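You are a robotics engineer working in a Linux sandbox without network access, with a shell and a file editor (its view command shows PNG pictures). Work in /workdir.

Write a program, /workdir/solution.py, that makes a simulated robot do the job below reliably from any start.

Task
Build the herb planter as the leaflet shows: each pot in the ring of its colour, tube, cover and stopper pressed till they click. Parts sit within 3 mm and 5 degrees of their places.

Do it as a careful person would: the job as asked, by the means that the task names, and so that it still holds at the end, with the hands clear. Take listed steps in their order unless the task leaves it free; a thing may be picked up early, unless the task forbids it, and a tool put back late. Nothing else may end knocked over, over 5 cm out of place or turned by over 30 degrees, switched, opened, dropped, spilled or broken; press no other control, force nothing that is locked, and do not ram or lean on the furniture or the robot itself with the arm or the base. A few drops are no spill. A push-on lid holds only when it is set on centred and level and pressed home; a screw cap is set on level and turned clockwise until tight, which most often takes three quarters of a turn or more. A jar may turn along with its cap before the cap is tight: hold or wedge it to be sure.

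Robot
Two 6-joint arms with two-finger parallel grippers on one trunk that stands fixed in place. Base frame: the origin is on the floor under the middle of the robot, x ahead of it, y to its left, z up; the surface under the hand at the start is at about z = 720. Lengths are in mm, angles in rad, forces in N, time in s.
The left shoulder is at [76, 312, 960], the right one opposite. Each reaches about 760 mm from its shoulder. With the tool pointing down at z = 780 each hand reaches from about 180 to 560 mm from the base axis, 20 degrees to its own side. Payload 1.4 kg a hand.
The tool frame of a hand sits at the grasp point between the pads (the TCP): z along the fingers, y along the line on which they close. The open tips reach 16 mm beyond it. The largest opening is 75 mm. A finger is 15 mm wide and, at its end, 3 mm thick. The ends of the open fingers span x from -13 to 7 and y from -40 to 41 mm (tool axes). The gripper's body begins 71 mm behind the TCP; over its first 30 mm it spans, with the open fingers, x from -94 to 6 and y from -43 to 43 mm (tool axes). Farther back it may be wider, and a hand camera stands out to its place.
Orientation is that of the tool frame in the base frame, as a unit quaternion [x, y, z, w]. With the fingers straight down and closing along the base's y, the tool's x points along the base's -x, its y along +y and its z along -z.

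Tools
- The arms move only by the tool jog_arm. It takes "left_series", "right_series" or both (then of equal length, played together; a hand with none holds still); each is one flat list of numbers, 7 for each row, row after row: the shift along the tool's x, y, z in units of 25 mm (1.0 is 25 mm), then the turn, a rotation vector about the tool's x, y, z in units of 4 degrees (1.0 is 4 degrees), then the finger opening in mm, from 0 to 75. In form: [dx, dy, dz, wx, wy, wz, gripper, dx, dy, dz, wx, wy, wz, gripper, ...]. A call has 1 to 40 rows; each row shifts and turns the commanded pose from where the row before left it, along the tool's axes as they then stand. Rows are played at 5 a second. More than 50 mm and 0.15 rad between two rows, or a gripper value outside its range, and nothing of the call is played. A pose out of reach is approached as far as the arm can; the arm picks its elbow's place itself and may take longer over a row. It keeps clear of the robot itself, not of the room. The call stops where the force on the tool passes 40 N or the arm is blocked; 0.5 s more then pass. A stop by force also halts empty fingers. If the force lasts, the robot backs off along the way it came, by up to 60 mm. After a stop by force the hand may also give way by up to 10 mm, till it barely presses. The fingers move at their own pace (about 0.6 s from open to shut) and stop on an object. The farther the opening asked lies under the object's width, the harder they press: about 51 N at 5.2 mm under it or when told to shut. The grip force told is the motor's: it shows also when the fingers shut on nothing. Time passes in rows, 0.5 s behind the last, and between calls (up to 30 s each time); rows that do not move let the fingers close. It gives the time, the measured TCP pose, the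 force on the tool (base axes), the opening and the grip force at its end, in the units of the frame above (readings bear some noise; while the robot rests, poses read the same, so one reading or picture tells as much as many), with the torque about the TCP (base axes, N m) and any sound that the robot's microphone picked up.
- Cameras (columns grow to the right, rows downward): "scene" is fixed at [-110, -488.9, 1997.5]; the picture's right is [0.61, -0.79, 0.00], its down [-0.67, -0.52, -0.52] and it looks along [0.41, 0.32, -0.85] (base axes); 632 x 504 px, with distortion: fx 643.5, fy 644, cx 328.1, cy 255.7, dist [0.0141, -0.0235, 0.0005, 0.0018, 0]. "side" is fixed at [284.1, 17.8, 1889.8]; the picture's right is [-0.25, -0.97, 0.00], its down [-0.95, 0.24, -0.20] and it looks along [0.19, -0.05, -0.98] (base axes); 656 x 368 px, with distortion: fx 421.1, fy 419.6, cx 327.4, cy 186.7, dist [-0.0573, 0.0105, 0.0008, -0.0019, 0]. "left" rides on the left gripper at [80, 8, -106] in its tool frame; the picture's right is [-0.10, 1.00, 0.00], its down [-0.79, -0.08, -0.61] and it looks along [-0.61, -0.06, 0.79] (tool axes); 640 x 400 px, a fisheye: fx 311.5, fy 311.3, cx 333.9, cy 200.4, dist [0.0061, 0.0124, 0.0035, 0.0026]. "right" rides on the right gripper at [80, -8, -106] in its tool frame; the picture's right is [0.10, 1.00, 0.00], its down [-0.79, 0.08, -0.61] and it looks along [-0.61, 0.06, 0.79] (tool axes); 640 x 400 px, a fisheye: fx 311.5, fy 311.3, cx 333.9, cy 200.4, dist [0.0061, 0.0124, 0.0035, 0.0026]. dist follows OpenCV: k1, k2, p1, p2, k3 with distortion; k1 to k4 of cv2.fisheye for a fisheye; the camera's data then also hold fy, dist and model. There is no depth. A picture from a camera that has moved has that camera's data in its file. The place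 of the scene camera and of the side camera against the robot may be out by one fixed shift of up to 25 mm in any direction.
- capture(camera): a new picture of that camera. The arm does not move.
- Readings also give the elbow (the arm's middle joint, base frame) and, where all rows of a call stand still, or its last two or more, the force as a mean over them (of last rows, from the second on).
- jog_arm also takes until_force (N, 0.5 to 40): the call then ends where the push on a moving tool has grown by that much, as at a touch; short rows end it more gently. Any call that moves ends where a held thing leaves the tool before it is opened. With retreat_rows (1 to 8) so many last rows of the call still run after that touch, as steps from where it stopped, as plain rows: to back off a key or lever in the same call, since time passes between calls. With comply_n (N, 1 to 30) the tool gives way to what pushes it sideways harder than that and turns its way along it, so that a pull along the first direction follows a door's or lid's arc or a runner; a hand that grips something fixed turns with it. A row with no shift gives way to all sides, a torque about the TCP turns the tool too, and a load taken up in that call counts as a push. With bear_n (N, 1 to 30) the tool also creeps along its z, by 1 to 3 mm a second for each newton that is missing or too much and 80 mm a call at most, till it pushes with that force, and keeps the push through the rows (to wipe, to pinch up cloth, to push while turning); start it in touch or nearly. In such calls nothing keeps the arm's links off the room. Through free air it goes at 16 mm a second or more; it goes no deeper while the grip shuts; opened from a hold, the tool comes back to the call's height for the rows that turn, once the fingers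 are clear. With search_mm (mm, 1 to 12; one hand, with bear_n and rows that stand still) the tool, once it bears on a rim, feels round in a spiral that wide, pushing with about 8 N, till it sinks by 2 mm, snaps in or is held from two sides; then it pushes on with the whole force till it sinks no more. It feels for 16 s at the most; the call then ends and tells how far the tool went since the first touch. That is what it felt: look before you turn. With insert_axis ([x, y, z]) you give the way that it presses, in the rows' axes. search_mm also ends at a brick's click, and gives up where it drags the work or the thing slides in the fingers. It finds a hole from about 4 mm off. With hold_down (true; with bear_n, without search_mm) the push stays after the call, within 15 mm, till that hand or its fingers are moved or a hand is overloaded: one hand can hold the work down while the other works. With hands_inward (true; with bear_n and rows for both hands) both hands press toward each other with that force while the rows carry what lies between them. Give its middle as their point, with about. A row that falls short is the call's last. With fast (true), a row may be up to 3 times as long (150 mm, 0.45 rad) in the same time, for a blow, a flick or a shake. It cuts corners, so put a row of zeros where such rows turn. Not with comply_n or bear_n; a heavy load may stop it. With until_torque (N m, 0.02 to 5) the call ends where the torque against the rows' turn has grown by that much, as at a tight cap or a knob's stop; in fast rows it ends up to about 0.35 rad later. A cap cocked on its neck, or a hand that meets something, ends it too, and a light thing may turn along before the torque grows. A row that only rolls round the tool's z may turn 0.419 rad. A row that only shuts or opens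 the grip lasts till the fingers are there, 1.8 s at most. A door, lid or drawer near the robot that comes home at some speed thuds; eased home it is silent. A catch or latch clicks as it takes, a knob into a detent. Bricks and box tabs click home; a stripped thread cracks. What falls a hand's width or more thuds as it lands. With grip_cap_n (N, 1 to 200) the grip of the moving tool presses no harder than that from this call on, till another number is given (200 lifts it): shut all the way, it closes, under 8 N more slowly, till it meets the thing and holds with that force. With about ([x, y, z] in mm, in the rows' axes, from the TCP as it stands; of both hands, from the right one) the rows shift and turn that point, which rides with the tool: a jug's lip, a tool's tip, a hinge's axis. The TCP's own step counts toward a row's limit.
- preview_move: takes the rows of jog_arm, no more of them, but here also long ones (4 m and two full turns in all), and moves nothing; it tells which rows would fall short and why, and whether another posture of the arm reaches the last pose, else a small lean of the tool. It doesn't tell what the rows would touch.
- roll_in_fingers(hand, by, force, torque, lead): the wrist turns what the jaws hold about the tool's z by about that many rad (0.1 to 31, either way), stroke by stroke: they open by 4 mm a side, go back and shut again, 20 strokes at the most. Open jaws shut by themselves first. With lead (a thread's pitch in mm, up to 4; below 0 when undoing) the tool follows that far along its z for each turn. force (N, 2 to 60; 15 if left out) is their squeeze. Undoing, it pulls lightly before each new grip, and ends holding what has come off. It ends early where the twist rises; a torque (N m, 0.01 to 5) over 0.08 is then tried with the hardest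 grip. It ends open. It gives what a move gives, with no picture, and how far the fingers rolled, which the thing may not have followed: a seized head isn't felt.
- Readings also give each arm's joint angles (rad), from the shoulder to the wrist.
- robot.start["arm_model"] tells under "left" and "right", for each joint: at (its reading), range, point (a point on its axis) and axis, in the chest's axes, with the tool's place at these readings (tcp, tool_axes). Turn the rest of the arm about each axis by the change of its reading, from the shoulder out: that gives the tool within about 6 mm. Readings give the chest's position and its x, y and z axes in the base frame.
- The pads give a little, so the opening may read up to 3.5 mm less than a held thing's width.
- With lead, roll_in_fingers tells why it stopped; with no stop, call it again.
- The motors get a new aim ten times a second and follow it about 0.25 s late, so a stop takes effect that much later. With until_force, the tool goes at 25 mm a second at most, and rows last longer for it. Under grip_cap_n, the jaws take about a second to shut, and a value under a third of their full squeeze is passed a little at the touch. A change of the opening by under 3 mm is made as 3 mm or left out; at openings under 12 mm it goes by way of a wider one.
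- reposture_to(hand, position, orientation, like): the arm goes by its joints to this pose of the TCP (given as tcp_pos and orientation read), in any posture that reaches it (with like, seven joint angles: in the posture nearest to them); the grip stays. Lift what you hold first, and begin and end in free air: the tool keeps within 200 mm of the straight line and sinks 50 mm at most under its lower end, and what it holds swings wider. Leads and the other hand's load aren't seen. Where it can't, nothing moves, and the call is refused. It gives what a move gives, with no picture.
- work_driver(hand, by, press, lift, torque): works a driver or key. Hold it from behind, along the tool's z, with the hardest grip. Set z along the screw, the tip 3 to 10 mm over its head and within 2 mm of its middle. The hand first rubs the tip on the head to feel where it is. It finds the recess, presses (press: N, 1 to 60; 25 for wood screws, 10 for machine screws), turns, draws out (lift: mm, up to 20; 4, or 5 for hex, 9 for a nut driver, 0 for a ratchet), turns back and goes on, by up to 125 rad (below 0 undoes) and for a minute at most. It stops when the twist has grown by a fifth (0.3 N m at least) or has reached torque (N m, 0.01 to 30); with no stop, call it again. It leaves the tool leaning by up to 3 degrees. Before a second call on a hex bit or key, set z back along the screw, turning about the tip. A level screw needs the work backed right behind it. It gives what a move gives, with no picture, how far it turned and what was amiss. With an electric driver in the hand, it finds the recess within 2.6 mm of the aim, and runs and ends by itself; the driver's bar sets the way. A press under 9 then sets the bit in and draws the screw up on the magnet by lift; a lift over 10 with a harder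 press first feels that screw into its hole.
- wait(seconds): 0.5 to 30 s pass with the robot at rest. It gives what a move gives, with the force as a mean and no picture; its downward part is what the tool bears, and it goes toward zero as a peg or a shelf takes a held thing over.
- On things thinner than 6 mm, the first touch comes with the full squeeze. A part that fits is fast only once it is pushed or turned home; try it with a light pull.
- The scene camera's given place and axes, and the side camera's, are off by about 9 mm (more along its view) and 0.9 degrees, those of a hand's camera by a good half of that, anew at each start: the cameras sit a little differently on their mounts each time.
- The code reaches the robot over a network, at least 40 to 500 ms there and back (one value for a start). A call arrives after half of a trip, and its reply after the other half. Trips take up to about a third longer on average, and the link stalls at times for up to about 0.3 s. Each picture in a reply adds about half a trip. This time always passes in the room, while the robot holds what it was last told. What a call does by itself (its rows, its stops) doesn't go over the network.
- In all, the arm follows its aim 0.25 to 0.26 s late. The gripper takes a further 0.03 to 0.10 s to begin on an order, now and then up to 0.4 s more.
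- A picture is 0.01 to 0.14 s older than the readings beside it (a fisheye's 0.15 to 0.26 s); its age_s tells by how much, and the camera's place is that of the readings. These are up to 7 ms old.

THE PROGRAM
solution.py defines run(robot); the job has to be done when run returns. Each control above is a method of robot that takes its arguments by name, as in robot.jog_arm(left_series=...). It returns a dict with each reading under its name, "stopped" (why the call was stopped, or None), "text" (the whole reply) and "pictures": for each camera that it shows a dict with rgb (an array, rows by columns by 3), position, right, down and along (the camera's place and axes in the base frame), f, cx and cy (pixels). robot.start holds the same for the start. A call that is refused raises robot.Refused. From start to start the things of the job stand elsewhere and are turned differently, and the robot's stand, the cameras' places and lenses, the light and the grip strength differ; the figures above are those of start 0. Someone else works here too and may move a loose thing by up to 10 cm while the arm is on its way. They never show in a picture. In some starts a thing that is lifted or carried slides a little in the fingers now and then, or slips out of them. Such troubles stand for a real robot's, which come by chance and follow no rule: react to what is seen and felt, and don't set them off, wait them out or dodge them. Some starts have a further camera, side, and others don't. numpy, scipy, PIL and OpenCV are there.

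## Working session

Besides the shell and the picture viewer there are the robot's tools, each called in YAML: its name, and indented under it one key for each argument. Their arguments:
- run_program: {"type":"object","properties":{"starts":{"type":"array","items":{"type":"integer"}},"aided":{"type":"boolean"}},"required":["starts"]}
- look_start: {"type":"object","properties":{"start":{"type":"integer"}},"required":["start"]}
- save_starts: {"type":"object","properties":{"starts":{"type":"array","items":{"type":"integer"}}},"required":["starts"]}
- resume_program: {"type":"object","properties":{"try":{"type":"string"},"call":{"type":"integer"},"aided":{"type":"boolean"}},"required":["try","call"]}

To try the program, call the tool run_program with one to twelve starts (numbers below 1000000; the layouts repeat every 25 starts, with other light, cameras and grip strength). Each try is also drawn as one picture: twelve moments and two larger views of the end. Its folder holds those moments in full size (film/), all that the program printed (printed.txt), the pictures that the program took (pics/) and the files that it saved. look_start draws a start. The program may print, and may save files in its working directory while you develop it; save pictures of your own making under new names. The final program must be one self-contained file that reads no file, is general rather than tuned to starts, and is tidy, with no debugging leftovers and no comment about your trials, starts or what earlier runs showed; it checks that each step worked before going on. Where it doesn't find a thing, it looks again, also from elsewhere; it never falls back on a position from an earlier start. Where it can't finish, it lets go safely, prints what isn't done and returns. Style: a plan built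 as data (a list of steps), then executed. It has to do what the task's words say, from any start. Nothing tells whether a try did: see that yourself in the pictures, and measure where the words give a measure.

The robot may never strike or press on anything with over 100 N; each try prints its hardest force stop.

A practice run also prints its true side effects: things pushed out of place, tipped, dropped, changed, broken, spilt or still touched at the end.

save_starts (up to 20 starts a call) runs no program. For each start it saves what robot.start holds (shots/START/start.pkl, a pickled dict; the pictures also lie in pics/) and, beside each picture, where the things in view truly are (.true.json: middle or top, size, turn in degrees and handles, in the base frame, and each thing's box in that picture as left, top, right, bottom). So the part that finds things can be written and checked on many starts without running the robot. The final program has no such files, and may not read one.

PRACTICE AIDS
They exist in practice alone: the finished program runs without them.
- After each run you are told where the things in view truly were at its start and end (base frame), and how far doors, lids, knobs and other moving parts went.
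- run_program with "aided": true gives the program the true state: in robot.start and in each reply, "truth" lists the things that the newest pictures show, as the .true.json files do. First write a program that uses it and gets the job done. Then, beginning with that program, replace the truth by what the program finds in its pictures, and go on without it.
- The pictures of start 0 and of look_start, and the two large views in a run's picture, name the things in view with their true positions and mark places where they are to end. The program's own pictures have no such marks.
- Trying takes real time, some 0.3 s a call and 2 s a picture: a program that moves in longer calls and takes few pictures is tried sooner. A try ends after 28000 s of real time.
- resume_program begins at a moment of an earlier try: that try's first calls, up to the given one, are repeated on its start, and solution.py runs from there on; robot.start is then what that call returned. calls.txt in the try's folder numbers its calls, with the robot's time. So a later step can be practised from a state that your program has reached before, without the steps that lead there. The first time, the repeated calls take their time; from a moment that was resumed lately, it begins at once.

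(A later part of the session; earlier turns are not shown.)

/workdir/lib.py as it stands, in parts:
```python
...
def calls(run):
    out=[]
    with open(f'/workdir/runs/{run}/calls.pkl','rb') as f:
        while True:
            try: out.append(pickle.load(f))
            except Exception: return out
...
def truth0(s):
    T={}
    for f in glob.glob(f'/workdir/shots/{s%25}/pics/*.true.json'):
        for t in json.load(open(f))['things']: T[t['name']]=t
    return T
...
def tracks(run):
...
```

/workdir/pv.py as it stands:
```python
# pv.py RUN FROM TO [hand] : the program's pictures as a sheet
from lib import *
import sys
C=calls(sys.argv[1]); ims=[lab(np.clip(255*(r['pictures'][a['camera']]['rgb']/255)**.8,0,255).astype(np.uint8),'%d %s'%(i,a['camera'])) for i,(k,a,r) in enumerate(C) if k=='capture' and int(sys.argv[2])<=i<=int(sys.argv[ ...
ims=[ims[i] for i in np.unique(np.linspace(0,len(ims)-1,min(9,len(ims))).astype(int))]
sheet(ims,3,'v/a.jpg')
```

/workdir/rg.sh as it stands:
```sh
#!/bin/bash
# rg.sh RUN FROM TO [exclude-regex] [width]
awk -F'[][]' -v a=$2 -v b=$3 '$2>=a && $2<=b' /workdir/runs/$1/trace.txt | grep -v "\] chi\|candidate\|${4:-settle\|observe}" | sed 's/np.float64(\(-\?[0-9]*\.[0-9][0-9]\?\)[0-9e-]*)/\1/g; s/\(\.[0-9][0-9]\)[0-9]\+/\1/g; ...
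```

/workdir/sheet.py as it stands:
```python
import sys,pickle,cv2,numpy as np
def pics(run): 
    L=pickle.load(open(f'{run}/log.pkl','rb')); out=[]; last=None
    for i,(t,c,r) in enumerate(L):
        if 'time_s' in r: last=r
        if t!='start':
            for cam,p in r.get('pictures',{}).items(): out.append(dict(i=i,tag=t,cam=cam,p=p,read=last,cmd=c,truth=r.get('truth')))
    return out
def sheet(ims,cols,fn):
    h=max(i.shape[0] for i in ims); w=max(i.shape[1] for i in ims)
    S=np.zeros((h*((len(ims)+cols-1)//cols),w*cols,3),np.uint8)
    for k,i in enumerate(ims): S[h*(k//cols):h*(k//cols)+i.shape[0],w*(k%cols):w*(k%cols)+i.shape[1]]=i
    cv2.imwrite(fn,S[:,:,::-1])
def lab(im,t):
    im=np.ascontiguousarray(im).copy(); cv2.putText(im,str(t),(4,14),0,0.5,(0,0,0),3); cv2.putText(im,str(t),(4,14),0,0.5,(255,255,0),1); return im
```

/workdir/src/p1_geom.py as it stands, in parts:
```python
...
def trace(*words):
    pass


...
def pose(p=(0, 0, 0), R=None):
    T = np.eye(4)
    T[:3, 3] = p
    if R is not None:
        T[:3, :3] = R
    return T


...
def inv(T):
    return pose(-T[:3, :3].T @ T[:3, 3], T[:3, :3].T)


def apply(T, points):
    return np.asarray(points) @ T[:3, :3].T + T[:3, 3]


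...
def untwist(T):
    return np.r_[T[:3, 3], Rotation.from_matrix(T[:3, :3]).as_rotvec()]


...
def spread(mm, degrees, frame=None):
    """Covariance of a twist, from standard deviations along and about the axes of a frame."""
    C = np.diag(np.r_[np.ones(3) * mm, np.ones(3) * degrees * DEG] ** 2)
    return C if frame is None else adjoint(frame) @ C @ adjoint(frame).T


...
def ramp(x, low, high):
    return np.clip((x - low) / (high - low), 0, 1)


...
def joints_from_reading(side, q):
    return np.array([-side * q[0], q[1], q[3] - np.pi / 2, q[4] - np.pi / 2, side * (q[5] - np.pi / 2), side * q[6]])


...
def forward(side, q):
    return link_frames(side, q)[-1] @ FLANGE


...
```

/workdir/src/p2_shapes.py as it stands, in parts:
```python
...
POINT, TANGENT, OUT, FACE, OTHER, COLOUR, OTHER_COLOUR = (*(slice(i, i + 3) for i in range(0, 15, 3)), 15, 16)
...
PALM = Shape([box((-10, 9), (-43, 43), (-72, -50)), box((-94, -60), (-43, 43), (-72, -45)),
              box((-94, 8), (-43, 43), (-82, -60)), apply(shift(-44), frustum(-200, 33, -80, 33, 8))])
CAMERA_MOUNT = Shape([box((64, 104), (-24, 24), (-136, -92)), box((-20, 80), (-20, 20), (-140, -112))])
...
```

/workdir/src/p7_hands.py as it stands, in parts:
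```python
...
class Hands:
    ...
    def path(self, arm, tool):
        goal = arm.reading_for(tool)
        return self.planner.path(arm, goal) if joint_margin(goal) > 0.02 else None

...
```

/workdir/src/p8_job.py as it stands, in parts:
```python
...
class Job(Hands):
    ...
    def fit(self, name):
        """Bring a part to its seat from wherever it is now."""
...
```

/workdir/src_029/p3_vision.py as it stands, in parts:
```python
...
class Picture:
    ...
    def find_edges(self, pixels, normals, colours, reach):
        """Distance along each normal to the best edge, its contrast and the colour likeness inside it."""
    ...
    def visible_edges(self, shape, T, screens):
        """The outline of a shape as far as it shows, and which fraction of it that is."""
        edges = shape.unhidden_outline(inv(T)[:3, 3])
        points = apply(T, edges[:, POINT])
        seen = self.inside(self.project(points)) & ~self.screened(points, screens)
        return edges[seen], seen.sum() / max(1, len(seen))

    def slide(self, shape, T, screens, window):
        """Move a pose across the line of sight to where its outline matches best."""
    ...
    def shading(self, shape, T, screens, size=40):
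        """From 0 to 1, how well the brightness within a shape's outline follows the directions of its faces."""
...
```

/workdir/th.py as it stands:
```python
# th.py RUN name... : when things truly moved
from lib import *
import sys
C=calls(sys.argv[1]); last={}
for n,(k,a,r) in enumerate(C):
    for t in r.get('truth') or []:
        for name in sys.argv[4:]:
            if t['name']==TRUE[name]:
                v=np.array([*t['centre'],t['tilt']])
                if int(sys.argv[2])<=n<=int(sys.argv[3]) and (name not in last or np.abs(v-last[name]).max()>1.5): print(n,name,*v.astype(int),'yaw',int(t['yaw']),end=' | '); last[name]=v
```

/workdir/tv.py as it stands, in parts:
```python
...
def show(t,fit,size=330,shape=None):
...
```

```bash
cd /workdir && export OMP_NUM_THREADS=1 && python - <<'EOF'
from lib import *
for s in range(25):
    T=truth0(s); t=T.get('planter leaflet'); p=T.get('teal planter'); b=T.get('herb pot board'); c=T.get('planter parts board');w=T.get('red towel')
    print(s,t and (t['centre'],t['size'],t['yaw']),'planter',p and p['centre'][:2],'potb',b and b['centre'][:2],'parts',c and c['centre'][:2],'towel',w and w['centre'][:2])
C=calls('030_start27')
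for n in (200,202,203):
    T=forward(1,joints_from_reading(1,C[n][2]['left_joint angles']))
    P=apply(T,CAMERA_MOUNT.corners); print(n,P[P[:,0].argmax()],P[P[:,1].argmin()]); P=apply(T,PALM.corners); print('  palm',P[P[:,0].argmax()])
print(t)
EOF
```

```text
0 None planter [594.0, -75.0] potb [488.0, 240.0] parts [511.0, -359.0] towel [549.0, 502.0]
1 None planter [565.0, 50.0] potb [457.0, 341.0] parts [451.0, -236.0] towel None
2 None planter [544.0, -7.0] potb [439.0, 286.0] parts [452.0, -290.0] towel None
3 None planter [565.0, 0.0] potb [470.0, 282.0] parts [436.0, -295.0] towel [499.0, 552.0]
4 None planter [551.0, -60.0] potb [508.0, 236.0] parts [495.0, -379.0] towel None
5 None planter [546.0, -6.0] potb [455.0, 290.0] parts [436.0, -321.0] towel [499.0, 552.0]
6 None planter [519.0, -196.0] potb [448.0, 143.0] parts [445.0, -504.0] towel [499.0, 402.0]
7 None planter [515.0, -50.0] potb [418.0, 233.0] parts [406.0, -352.0] towel None
8 None planter [565.0, 0.0] potb [431.0, 289.0] parts [444.0, -293.0] towel None
9 None planter [544.0, -113.0] potb [469.0, 183.0] parts [432.0, -411.0] towel [499.0, 452.0]
10 None planter [546.0, -49.0] potb [438.0, 236.0] parts [449.0, -352.0] towel None
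11 None planter [515.0, -12.0] potb [455.0, 290.0] parts [444.0, -318.0] towel [499.0, 552.0]
12 None planter [546.0, -13.0] potb [436.0, 291.0] parts [451.0, -300.0] towel None
13 None planter [515.0, 0.0] potb [413.0, 281.0] parts [390.0, -292.0] towel [449.0, 552.0]
14 None planter [515.0, -50.0] potb [405.0, 240.0] parts [388.0, -339.0] towel [449.0, 502.0]
15 None planter [538.0, -74.0] potb [455.0, 240.0] parts [433.0, -407.0] towel None
16 None planter [541.0, -6.0] potb [465.0, 291.0] parts [433.0, -297.0] towel [499.0, 552.0]
17 None planter [600.0, -52.0] potb [505.0, 240.0] parts [491.0, -343.0] towel [549.0, 502.0]
18 None planter [546.0, -13.0] potb [451.0, 278.0] parts [455.0, -290.0] towel [499.0, 552.0]
19 None planter [538.0, -57.0] potb [453.0, 241.0] parts [437.0, -344.0] towel [499.0, 502.0]
20 None planter [549.0, -16.0] potb [435.0, 290.0] parts [437.0, -317.0] towel [499.0, 552.0]
21 None planter [591.0, 34.0] potb None parts [549.0, -383.0] towel None
22 None planter [562.0, -2.0] potb [455.0, 290.0] parts [460.0, -306.0] towel [499.0, 552.0]
23 None planter [540.0, -3.0] potb [451.0, 283.0] parts [441.0, -300.0] towel [499.0, 552.0]
24 None planter [545.0, 1.0] potb [457.0, 289.0] parts [446.0, -296.0] towel None
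200 [618.23 231.73 935.21] [579.27 222.9  933.08]
  palm [663.3  142.31 913.63]
202 [570.71 100.95 889.59] [478.76  16.26 871.12]
  palm [653.83 145.64 849.75]
203 [563.85 104.22 866.2 ] [472.77  18.   850.79]
  palm [643.31 152.06 822.71]
None
```

```bash
cd /workdir && export OMP_NUM_THREADS=1 && python pv.py 030_start27 196 207 left; python - <<'EOF'
from lib import *
import glob,os
rows=[]
for d in sorted(glob.glob('runs/0[23]*')):
    run=os.path.basename(d)
    if run<'026' or run>'031': continue
    try: C=calls(run)
    except Exception: continue
    for n,(k,a,r) in enumerate(C):
        if k=='wait':
            for h in ('left','right'):
                q=r[h+'_joint angles']
                if q[3]<0.62: rows.append((round(q[3],2),run,n,h,np.round(r[h+'_force']),np.round(q,2)))
rows.sort(key=lambda r:r[0]); print(len(rows))
for r in rows[:40:2]: print(*r)
for t in C[0][2].get('truth') or []:
    if 'leaf' in t['name']: print(t)
EOF
```

```text
97
0.32 029_start18 164 left [-3. -0.  0.] [-0.03  1.31  0.    0.32  1.4   1.66  0.74]
0.38 029_start18 179 left [-0.  1.  1.] [0.06 1.29 0.   0.38 1.41 1.95 1.36]
0.39 029_start20 175 left [-4.  3.  0.] [0.72 1.21 0.   0.39 1.26 1.92 0.88]
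0.41 029_start18 181 left [1. 0. 1.] [0.07 1.28 0.   0.41 1.4  1.95 1.36]
0.41 030_start23 51 left [-4.  1.  0.] [0.4  1.22 0.   0.41 1.31 1.32 1.85]
0.46 027_start6 223 right [-1. -1.  0.] [-0.44  1.09  0.    0.46  1.34  1.64  0.41]
0.46 027_start6 257 right [-3.  2.  1.] [-0.66  1.32  0.    0.46  1.25  1.34  1.85]
0.47 027_start12 428 right [-1. -0.  0.] [0.12 1.26 0.   0.47 1.36 1.56 0.64]
0.47 029_start11 681 left [-4.  0. -0.] [ 0.06  1.22  0.    0.47  1.03  1.47 -0.19]
0.48 027_start1 49 left [-4.  3. -1.] [0.62 1.19 0.   0.48 1.26 1.97 1.14]
0.48 030_start27 200 left [-5.  0.  0.] [ 0.13  1.25  0.    0.48  1.18  1.12 -1.18]
0.49 030_start23 722 left [-13.  -2.  -1.] [-0.11  1.26  0.    0.49  1.09  1.22 -0.98]
0.5 027_start9 50 right [-0.  0.  1.] [0.42 1.15 0.   0.5  1.39 1.76 1.14]
0.5 030_start6 263 right [ 2. -1.  1.] [-0.44  1.08  0.    0.5   1.32  1.64  0.4 ]
0.51 028_start17 112 left [-2.  4. -0.] [1.06 1.22 0.   0.51 0.78 1.88 0.41]
0.51 029_start16 50 right [-5. -4. -0.] [0.67 1.16 0.   0.51 1.25 1.92 0.94]
0.52 028_start9 50 right [-5. -2. -1.] [0.42 1.13 0.   0.52 1.38 1.76 1.15]
0.53 027_start13 44 left [-5.  3. -1.] [ 0.61  1.14  0.    0.52  1.26  1.55 -0.24]
0.54 030_start27 148 left [-4.  2. -1.] [0.36 1.23 0.   0.54 1.12 1.9  1.05]
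0.55 028_start16 49 right [-4. -4. -1.] [0.67 1.15 0.   0.55 1.22 1.92 0.94]
```

View /workdir/v/a.jpg

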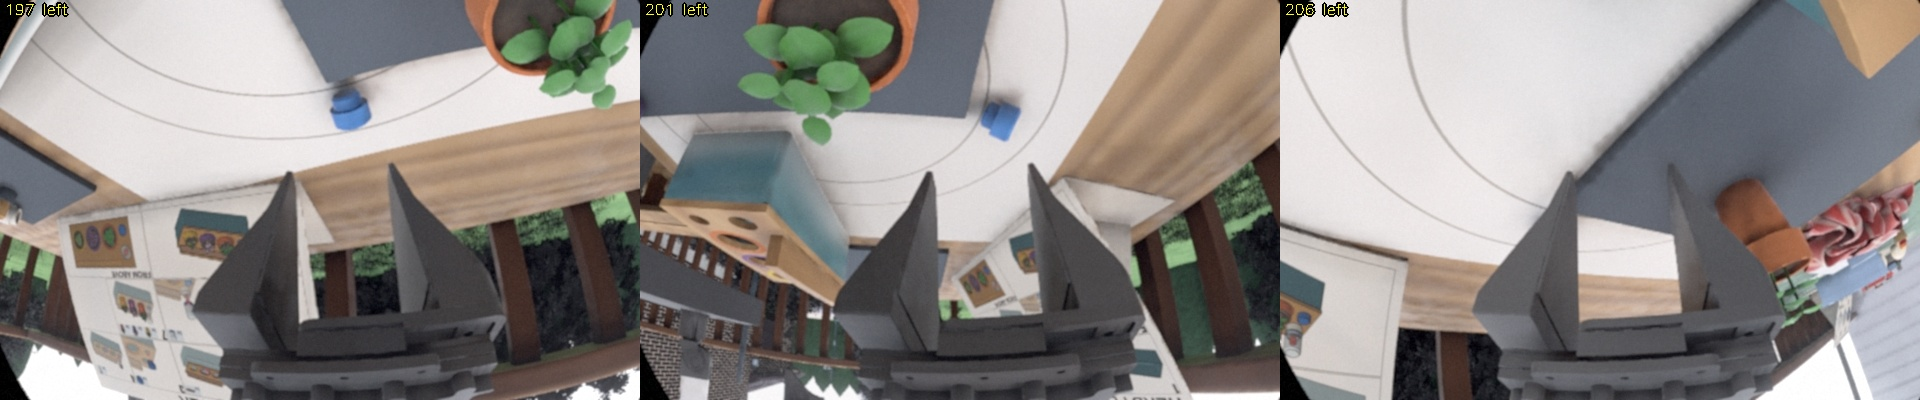

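```bash
cd /workdir && sed -n 200,206p runs/030_start27/calls.txt | cut -c1-200; cat > solution.py <<'EOF'
import cv2, numpy as np
def run(robot):
    print(robot.start['text'][:600])
    for c in ('scene','side','right'):
        try: cv2.imwrite(f'blk_{c}.png', robot.capture(camera=c)['pictures'][c]['rgb'][...,::-1])
        except Exception as e: print(c,e)
    print(robot.wait(seconds=0.6)['text'][:600])
EOF
```

```text
200 334.2 s wait
201 334.4 s capture
202 338.8 s jog_arm
203 339.7 s wait
204 341.0 s wait
205 342.3 s wait
206 342.5 s capture
```

resume_program:
  try: "030_start27"
  call: 202
  aided: true

```text
start 27: the program ran to its end; ended at 342 s after 4 calls; force stops 0; side effects: none; picture: runs/035_start27/film.png
truly, at the start (base frame, mm): teal planter middle [544.0, -7.0, 755.0], turned -90.0 degrees; planter deck middle [372.0, -290.0, 751.0], turned -90.0 degrees; basil pot middle [536.0, 255.0, 778.0], turned 154.0 degrees; purple basil pot middle [307.0, 180.0, 777.0], turned -100.0 degrees; oregano pot middle [353.0, 371.0, 776.0], turned -174.0 degrees; level float middle [532.0, -299.0, 779.0], turned -90.0 degrees; gauge tube middle [530.0, -368.0, 745.0], turned 119.0 degrees; gauge cover middle [480.0, -250.0, 747.0], turned -107.0 degrees; filler stopper middle [619.0, 156.0, 733.0], turned -28.0 degrees; planter parts board middle [452.0, -290.0, 734.0], turned -90.0 degrees; herb pot board middle [439.0, 286.0, 725.0], turned -91.0 degrees
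truly, at the end (base frame, mm): teal planter middle [398.0, -5.0, 755.0], turned -89.0 degrees; planter deck middle [398.0, -5.0, 803.0], turned -89.0 degrees; basil pot middle [536.0, 255.0, 778.0], turned 154.0 degrees; purple basil pot middle [307.0, 180.0, 777.0], turned -100.0 degrees; oregano pot middle [353.0, 371.0, 776.0], turned -174.0 degrees; level float middle [532.0, -299.0, 779.0], turned -90.0 degrees; gauge tube middle [530.0, -368.0, 745.0], turned 119.0 degrees; gauge cover middle [483.0, -251.0, 747.0], turned -12.0 degrees; filler stopper middle [619.0, 156.0, 733.0], turned -28.0 degrees; herb pot board middle [439.0, 286.0, 725.0], turned -91.0 degrees; planter parts board middle [452.0, -290.0, 734.0], turned -90.0 degrees; planter leaflet middle [762.0, -150.0, 853.0], turned -100.0 degrees; red towel middle [499.0, 552.0, 742.0], its own corners [[456.0, 447.0, 746.0], [588.0, 487.0, 723.0], [509.0, 514.0, 780.0], [400.0, 659.0, 723.0]], 19% lying open
time_s: 338.8
left_tcp_pos: [568.0, 131.4, 779.0]
left_orientation: [-0.342, 0.924, 0.08, 0.149]
left_force: [-31.1, 12.8, -4.6]
left_torque: [-0.03, -0.02, -0.03]
left_gripper_width: 45.0
left_grip_force: 0.0
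left_joint angles: [0.349, 1.292, 0.0, 0.557, 1.166, 1.887, 1.04]
left_elbow: [317.1, 206.0, 1033.0]
right_tcp_pos: [252.0, -426.8, 964.0]
right_orientation: [0.188, 0.982, -0.005, 0.004]
right_force: [0.2, -0.8, 0.2]
right_torque: [-0.03, 0.0, 0.0]
right_gripper_width: 33.5
right_grip_force: 0.2
right_joint angles: [-0.546, -0.005, 0.0, 1.892, 1.241, 1.578, -0.168]
right_elbow: [76.0, -
time_s: 341.6
left_tcp_pos: [554.7, 138.1, 757.0]
left_orientation: [-0.348, 0.923, 0.105, 0.127]
left_force: [5.8, -2.3, -1.6]
left_mean force: [5.73, -1.74, -0.85]
left_torque: [0.0, 0.05, 0.01]
left_gripper_width: 45.0
left_grip_force: 0.1
left_joint angles: [0.349, 1.328, 0.0, 0.569, 1.185, 1.897, 1.063]
left_elbow: [320.0, 206.1, 1022.9]
right_tcp_pos: [252.2, -426.6, 963.9]
right_orientation: [0.187, 0.982, -0.005, 0.004]
right_force: [-0.2, 0.4, -0.1]
right_mean force: [0.26, 0.07, -0.18]
right_torque: [0.0, 0.03, 0.02]
right_gripper_width: 33.5
right_grip_force: 0.1
right_joint angles:
```

```bash
cd /workdir && ls runs/035_start27 runs/035_start27/film | head -40; python - <<'EOF'
import cv2,numpy as np,glob
ims=[cv2.imread(f) for f in sorted(glob.glob('/workdir/runs/035_start27/blk_*.png'))]
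ims=[cv2.resize(i,None,fx=760/i.shape[0],fy=760/i.shape[0],interpolation=cv2.INTER_CUBIC) for i in ims[1:]]
cv2.imwrite('/workdir/v/a.jpg',np.hstack(ims))
EOF
```

```text
runs/035_start27:
blk_right.png
blk_scene.png
blk_side.png
calls.txt
film
film.png
pics
printed.txt
solution.py

runs/035_start27/film:
00_0s.png
01_18s.png
02_35s.png
03_56s.png
04_104s.png
05_125s.png
06_160s.png
07_194s.png
08_232s.png
09_273s.png
10_321s.png
11_342s.png
```

View /workdir/v/a.jpg

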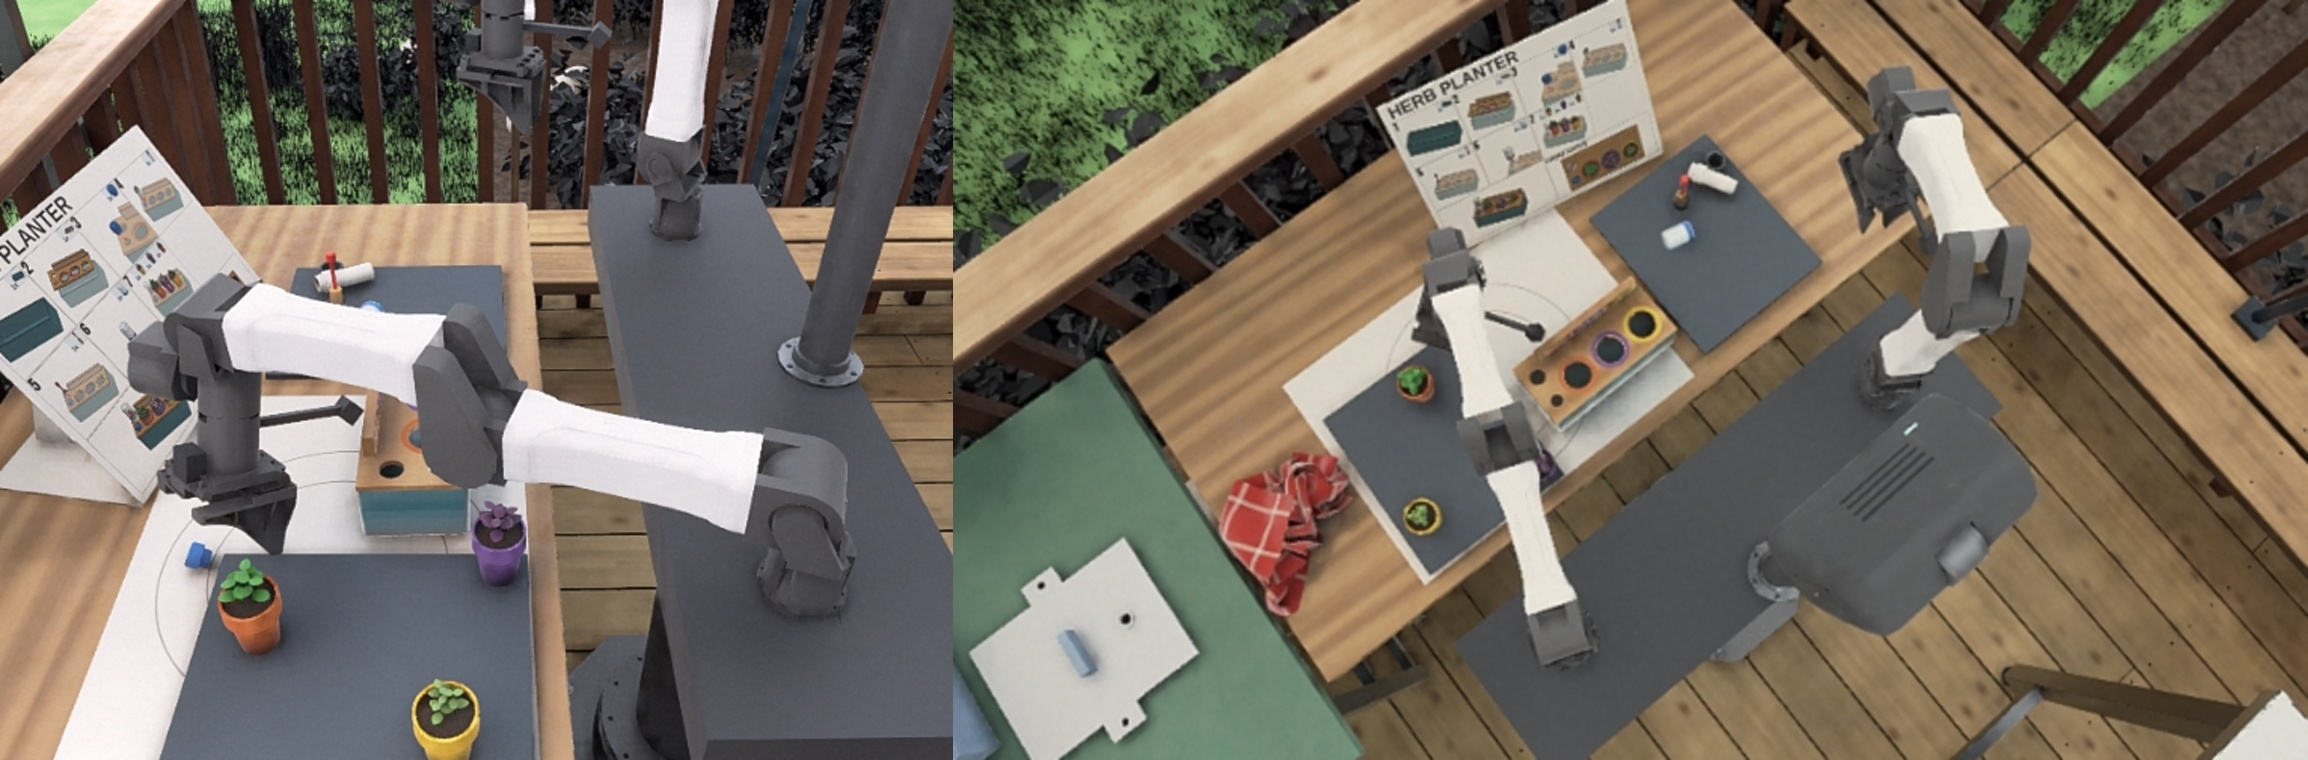

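```bash
cd /workdir && export OMP_NUM_THREADS=1 && grep "^\[19[12]\]" runs/030_start27/trace.txt | head; cat > dbg.py <<'EOF'
from lib import *
from tv import show
import sys
ims=[]
for run,n in [('030_start27',192),('030_start27',182),('030_start27',355),('030_start27',150),('030_start27',155),('030_start27',402)]:
  for t in tracks(run):
    if t['name']=='stopper' and t['n']==n:
        pic,shape=t.pic,t['shape']
        for mm in (0,4):
            S=t['S']+spread(mm,mm,pose(shape.centre))
            f=pic.fit(shape,t['ex'],S,t['scr'],pic.slide(shape,t['ex'],t['scr'],12))
            e,seen=pic.visible_edges(shape,f.pose,t['scr']); px,nn=pic.trace(f.pose,e); gap,con,like=pic.find_edges(px,nn,e[:,COLOUR],2)
            print(n,mm,'q %.2f'%f.quality,'shading %.2f'%pic.shading(shape,f.pose,t['scr']),'gap ok %.2f'%np.mean(np.abs(gap)<1),'con %.2f'%np.mean(ramp(con,.03,.08)),'like %.2f'%np.mean(ramp(like,.1,.5)),untwist(inv(t['ex'])@f.pose))
            ims.append(show(t,f))
        break
sheet(ims,6,'v/a.jpg')
EOF
python dbg.py
```

```text
[191] settle left [-0.15 -0.04  0.09 -0.11  0.35  0.08] [ 0.23 -1.27  0.36]
[192] chi orange pot 0 4 0.71
[192] observe left {'stopper': 0, 'orange pot': 0.71}
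[192] TROUBLE press the stopper in the stopper is not between the fingers 
192 0 q 0.49 shading 0.14 gap ok 0.86 con 0.98 like 0.73 [-1.58  1.2  -1.72 -0.   -0.    0.  ]
192 4 q 0.49 shading 0.14 gap ok 0.86 con 0.98 like 0.70 [-2.66  1.31 -2.96  0.    0.    0.  ]
182 0 q 0.65 shading 0.35 gap ok 0.93 con 0.98 like 0.84 [-0.66  3.08 -1.52 -0.01 -0.    0.  ]
182 4 q 0.68 shading 0.41 gap ok 0.95 con 1.00 like 0.83 [-1.38  3.05 -2.37 -0.01 -0.02  0.  ]
355 0 q 0.64 shading 0.51 gap ok 0.98 con 0.98 like 0.72 [ 1.45  0.65 -1.07  0.01  0.   -0.  ]
355 4 q 0.67 shading 0.58 gap ok 0.98 con 0.98 like 0.73 [ 2.25  0.6  -0.52  0.01 -0.02  0.  ]
150 0 q 0.74 shading 0.48 gap ok 0.92 con 0.98 like 0.85 [-0.59 -3.71 11.6  -0.03 -0.06 -0.  ]
150 4 q 0.73 shading 0.51 gap ok 0.89 con 0.93 like 0.89 [ 1.28 -2.67 12.29 -0.02 -0.09 -0.  ]
155 0 q 0.68 shading 0.13 gap ok 0.82 con 0.98 like 1.00 [ 1.1   5.   -0.98 -0.01 -0.04  0.01]
155 4 q 0.77 shading 0.14 gap ok 0.86 con 0.98 like 1.00 [ 2.44  5.44 -0.62 -0.   -0.08  0.  ]
402 0 q 0.68 shading 0.53 gap ok 0.85 con 1.00 like 0.84 [ 2.73  2.82 -2.07 -0.02 -0.01  0.  ]
402 4 q 0.59 shading 0.51 gap ok 0.66 con 1.00 like 0.87 [ 3.19  1.61 -0.83 -0.07 -0.07 -0.  ]
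```

View /workdir/v/a.jpg

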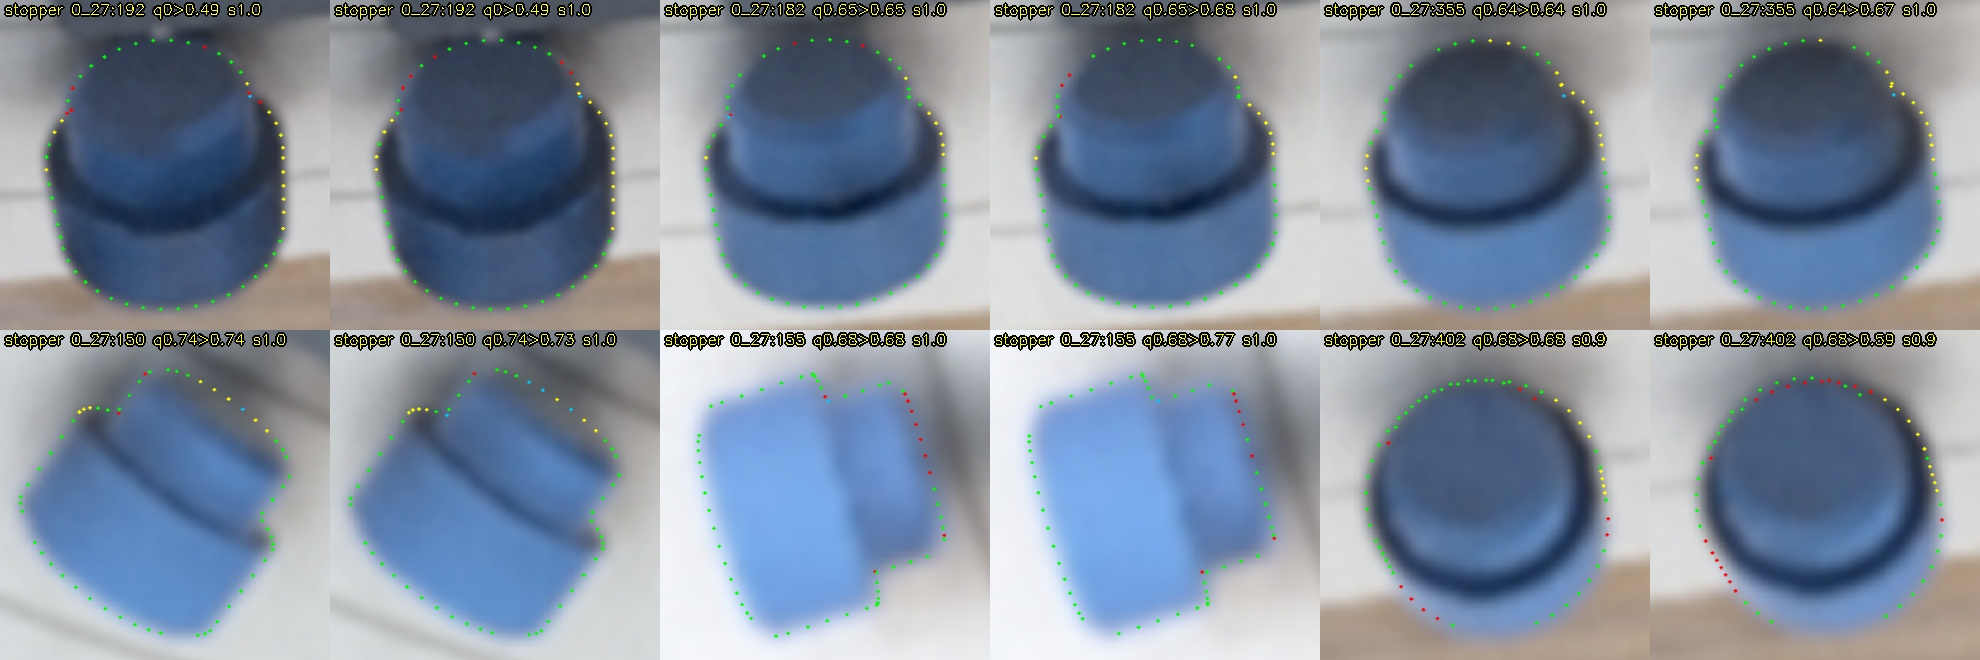

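```bash
cd /workdir && export OMP_NUM_THREADS=1 && grep -n "TROUBLE\|DONE\|heard" runs/030_start23/trace.txt | cut -c1-170; python - <<'EOF'
from lib import *
import re
for run in ('030_start23','030_start2','030_start4','030_start6','030_start15','030_start13','030_start5'):
  C=calls(run)
  for n,(k,a,r) in enumerate(C):
    if 'text' in r and (r.get('stopped') or 'reach' in r['text'] or 'meet' in r['text']):
        h='left' if 'left_series' in a else 'right'
        lines=[l for l in r['text'].split('\n') if 'reach' in l or 'meet' in l or 'stopped' in l]
        print(run,n,k,h,np.round(r[h+'_tcp_pos']),np.round(r[h+'_force']),np.round(r[h+'_joint angles'],2),' / '.join(lines)[:230])
EOF
```

```text
287:[42] DONE find the things
318:[83] DONE draw the planter near
398:[145] DONE lay the deck into the planter
466:[202] heard/stopped snap None
482:[213] DONE press the stopper in
612:[325] heard/stopped snap None
623:[334] DONE press the tube in
706:[407] DONE stand the float in the tube
715:[416] DONE check that the deck lies flat
754:[453] TROUBLE press the cover on the cover is not before the fingers 
774:[466] TROUBLE press the cover on the cover is not before the fingers 
808:[518] TROUBLE press the cover on the left arm was stopped on its way 
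816:[529] TROUBLE press the cover on the left arm was stopped on its way 
824:[538] TROUBLE press the cover on the left arm was stopped on its way 
901:[583] heard/stopped snap None
924:[594] DONE press the cover on
1011:[648] DONE set the orange pot in its ring
1097:[715] DONE set the purple pot in its ring
1199:[813] DONE set the yellow pot in its ring
1213:[822] DONE check that the deck still lies flat
1252:[847] DONE check that the pots still sit
1253:[848] DONE take the hands away
030_start23 517 jog_arm left [517.  94. 902.] [-6.  0. -1.] [0.25 0.96 0.   0.8  1.32 1.3  1.39] left hand out of reach, approached as far as the arm can: row 17 (row 17: the arm would meet the other arm; short by 8.0 mm and 0.017 rad)
030_start23 521 jog_arm right [405.  89. 889.] [-1. -2. -2.] [1.06 0.88 0.   1.08 0.96 2.53 1.31] right hand out of reach, approached as far as the arm can: row 2 (row 2: the arm would meet the other arm; short by 12.0 mm and 0.0 rad)
030_start23 528 jog_arm left [512. 111. 911.] [-6.  1. -1.] [0.22 0.91 0.   0.84 1.33 1.31 1.32] left hand out of reach, approached as far as the arm can: row 17 (row 17: the arm would meet the other arm; short by 32.0 mm and 0.07 rad)
030_start23 531 jog_arm right [402. 100. 897.] [ 0. -0. -2.] [1.08 0.86 0.   1.09 0.92 2.54 1.31] right hand out of reach, approached as far as the arm can: row 2 (row 2: the arm would meet the other arm; short by 9.0 mm and 0.0 rad)
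030_start23 537 jog_arm left [514. 113. 916.] [-6.  1. -2.] [0.22 0.9  0.   0.86 1.31 1.31 1.32] left hand out of reach, approached as far as the arm can: row 19 (row 19: the arm would meet the other arm; short by 34.0 mm and 0.07 rad)
030_start23 540 jog_arm right [401. 103. 898.] [ 1. -1. -2.] [1.08 0.86 0.   1.09 0.91 2.54 1.31] right hand out of reach, approached as far as the arm can: row 2 (row 2: the arm would meet the other arm; short by 12.0 mm and 0.0 rad)
030_start15 625 jog_arm left [410.  17. 858.] [-0.  2.  8.] [0.53 0.74 0.   1.34 1.06 1.42 1.63] left hand out of reach, approached as far as the arm can: row 4 (row 4: the arm would meet the other arm; short by 7.0 mm and 0.017 rad)
030_start5 107 jog_arm right [ 412. -288.  821.] [ 1.  1. -2.] [ 0.06  0.43  0.    1.93  0.72  1.36 -1.42] stopped in row 7 (right hand): the held thing left the tool; the commanded pose is now the measured one
030_start5 714 jog_arm left [299. 199. 931.] [-2.  1. -1.] [ 0.34 -0.04  0.    2.05  1.06  1.71  1.16] stopped in row 6 (left hand): the held thing left the tool; the commanded pose is now the measured one
```

```bash
cd /workdir && export OMP_NUM_THREADS=1 && bash rg.sh 030_start23 416 594 "settle" 190 | head -70; python th.py 030_start23 400 600 cover
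```

```text
[416] observe left {'deck': 0.87}
[416] deck check [-2.12 -3.25 -0.62 -1.74] 0
[416] DONE check that the deck lies flat
[421] observe right {'cover': 0.96}
[425] observe right {'cover': 0.9}
[425] option right 1.77 [-0.98 0. -0.21 9.96 0. 25.65] None
[425] option right 1.76 [-0.98 0. -0.21 9.96 0. 17.65] 2.18
[425] option right 1.72 [-0.91 0. -0.41 8.98 0. 19.64] None
[425] option right 1.62 [-0.91 0. -0.41 8.98 0. 27.64] None
[425] option right 1.52 [-0.81 0. -0.59 7.61 0. 21.39] None
[425] option right 1.42 [-0.81 0. -0.59 7.61 0. 29.39] None
[425] fetch cover right -1.05 18 [ -0.96 0.19 -0.21 0.2 0.98 0. 0.21 -0.04 -0.98 570. -249.74 755.02]
[429] observe right {'cover': 0.89}
[433] observe right {'cover': 0.9}
[441] observe right {'cover': 0.79}
[441] take miss cover [ 1.26 -0.43 0.37] 0 room 7.9
[442] gripped 32.0 59.0
[445] observe right {'cover': 0.9}
[445] in hand cover 0.89 [-0.86 0.03 1.73 0. 0.03 0. ]
[445] meeting 2.44 [ -0.5 0.5 0.71 0.87 0.29 0.41 0. 0.82 -0.57 490. -20. 910. ] [ -0.41 -0.87 0.27 -0.81 0.2 -0.55 0.42 -0.45 -0.79 475.48 -2.39 928.47]
[449] observe right {'cover': 0.71, 'deck': 0.85, 'float': 1.0, 'tube': 0.81, 'stopper': 1.0}
[449] in hand cover 0.70 [-0.57 0.03 1.73 0. 0.02 0. ]
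[453] observe left {'cover': 0, 'deck': 0.78, 'float': 0.93, 'tube': 0.87, 'stopper': 1.0}
[453] TROUBLE press the cover on the cover is not before the fingers 
[454] meeting 2.10 [ -0.61 0.68 0.41 0.68 0.18 0.71 0.41 0.71 -0.57 490. 70. 910. ] [ -0.37 -0.75 0.55 -0.68 -0.19 -0.71 0.63 -0.64 -0.44 473.83 92.61 919.58]
[459] observe right {'cover': 0.92, 'deck': 0.81, 'float': 0.81, 'tube': 0.89, 'stopper': 1.0}
[459] in hand cover 0.91 [-0.58 0.02 1.58 0. 0.02 -0. ]
[463] observe left {'cover': 0.68, 'deck': 0.91, 'float': 0.87, 'tube': 0.96, 'stopper': 1.0}
[466] observe left {'cover': 0, 'deck': 0.89, 'float': 0.83, 'tube': 0.93, 'stopper': 0.98}
[466] TROUBLE press the cover on the cover is not before the fingers 
[473] observe right {'cover': 0.94}
[473] in hand cover 0.94 [-0.91 0.07 1.86 0. 0.04 -0. ]
[484] observe left {'cover': 0.82}
[488] observe left {'cover': 0.92, 'deck': 0.91, 'stopper': 0.97}
[488] fetch cover right 0.56 18 [ -0.15 0.82 0.56 0.98 0.18 -0. -0.1 0.55 -0.83 397.88 -271.76 756.87]
[493] observe right {'cover': 0.92}
[496] observe right {'cover': 0.96}
[507] descent [ 0.84 0.77 -0.11]
[508] observe right {'cover': 0.99}
[508] take miss cover [ 1.24 -0.35 0.42] 22 room 4.8
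[509] gripped 32.0 58.2
[512] observe right {'cover': 0.98}
[512] in hand cover 0.97 [-0.23 -0.1 -1.19 -0. 0. -0. ]
[516] observe right {'cover': 0.85, 'tube': 0.96, 'deck': 0.89, 'purple pot': 0.85, 'float': 0.84}
[516] in hand cover 0.85 [ 0.24 -0.16 -1.48 -0. 0.01 0. ]
[518] TROUBLE press the cover on the left arm was stopped on its way 
[527] observe right {'cover': 0.81, 'tube': 0.98, 'deck': 0.91, 'purple pot': 0.8, 'float': 0.86}
[527] in hand cover 0.80 [ 0.76 -0.18 -1.59 -0. 0.01 0. ]
[529] TROUBLE press the cover on the left arm was stopped on its way 
[536] observe right {'cover': 0.7, 'tube': 0.89, 'deck': 0.91, 'purple pot': 0.89, 'float': 0.76}
[536] in hand cover 0.69 [ 0.24 -0.23 -0.83 -0. -0.01 0. ]
[538] TROUBLE press the cover on the left arm was stopped on its way 
[546] observe right {'cover': 0.71, 'tube': 0.91, 'deck': 0.91, 'purple pot': 0.82, 'float': 0.79}
[546] in hand cover 0.70 [-1. -0.38 -0.17 -0.01 -0.03 -0. ]
[547] lookers 2
[550] observe right {'cover': 0.61, 'tube': 0.94, 'deck': 0.88, 'purple pot': 0.85}
[550] in hand cover 0.60 [-1.17 -0.37 -0.29 -0. -0.03 -0. ]
[551] observe left {'cover': 0.72, 'tube': 0.96, 'deck': 0.77, 'stopper': 0.9}
[558] observe right {'cover': 0.85, 'tube': 0.94, 'deck': 0.77, 'purple pot': 0.85, 'stopper': 0.98}
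[558] in hand cover 0.84 [-0.42 -0.33 -1.1 -0. -0.01 0. ]
[559] observe left {'cover': 0.76, 'tube': 1.0, 'deck': 0.78, 'stopper': 0.93}
[559] peck cover 0 bias 0.0 [ 1.14 1.62 -1.01] [ 0.27 -0.93 -1.87] 0.8 [-0.9, 0.8, 3.3]
[562] observe right {'cover': 0.8, 'tube': 0.83, 'deck': 0.86, 'purple pot': 0.9, 'stopper': 1.0}
[562] in hand cover 0.80 [ 0. -0.29 -1.25 -0. -0. 0. ]
[563] observe left {'cover': 0.74, 'tube': 0.92, 'deck': 0.78, 'stopper': 0.9}
[563] further [ 1.01 -1.45 1.04] [-1.6, 0.6, 4.5]
[569] observe right {'cover': 0.77, 'tube': 0.93, 'deck': 0.81, 'purple pot': 0.8, 'stopper': 0.95}
[569] in hand cover 0.77 [ 0.14 -0.29 -1.22 -0. -0.01 -0. ]
[570] observe left {'cover': 0.75, 'tube': 1.0, 'deck': 0.75, 'stopper': 0.89}
[570] peck cover 1 bias -0.2 [-0.13 1.59 -2.03] [-0.61 0.77 -2.68] 0.2 [0.9, -0.9, 1.2]
400 cover 565 -254 746 90 yaw -102 | 443 cover 561 -253 786 89 yaw -96 | 446 cover 485 -18 896 37 yaw -94 | 447 cover 486 -15 903 35 yaw -94 | 454 cover 483 -15 940 35 yaw -94 | 456 cover 476 74 888 57 yaw -112 | 457 cover 488 77 896 58 yaw -115 | 468 cover 485 76 933 58 yaw -115 | 470 cover 389 -262 790 91 yaw 5 | 471 cover 395 -261 790 91 yaw 4 | 474 cover 396 -262 758 92 yaw -1 | 475 cover 396 -262 747 92 yaw 1 | 478 cover 396 -261 747 90 yaw 9 | 510 cover 393 -260 794 90 yaw 8 | 513 cover 408 91 866 2 yaw 152 | 514 cover 410 94 868 1 yaw 152 | 517 cover 416 87 864 2 yaw 151 | 521 cover 413 79 867 4 yaw 150 | 524 cover 414 89 865 2 yaw 151 | 525 cover 415 94 869 0 yaw 151 | 531 cover 412 91 874 2 yaw 151 | 534 cover 413 95 873 0 yaw 151 | 538 cover 413 97 874 0 yaw 151 | 540 cover 411 93 876 1 yaw 151 | 543 cover 412 97 876 1 yaw 151 | 548 cover 419 96 868 2 yaw 152 | 552 cover 417 91 858 2 yaw 152 | 556 cover 419 95 846 1 yaw 152 | 564 cover 417 92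 854 1 yaw 152 | 565 cover 418 96 870 1 yaw 152 | 567 cover 417 95 846 0 yaw 152 | 571 cover 417 95 840 0 yaw 152 | 583 cover 416 95 838 0 yaw 153 | 
```

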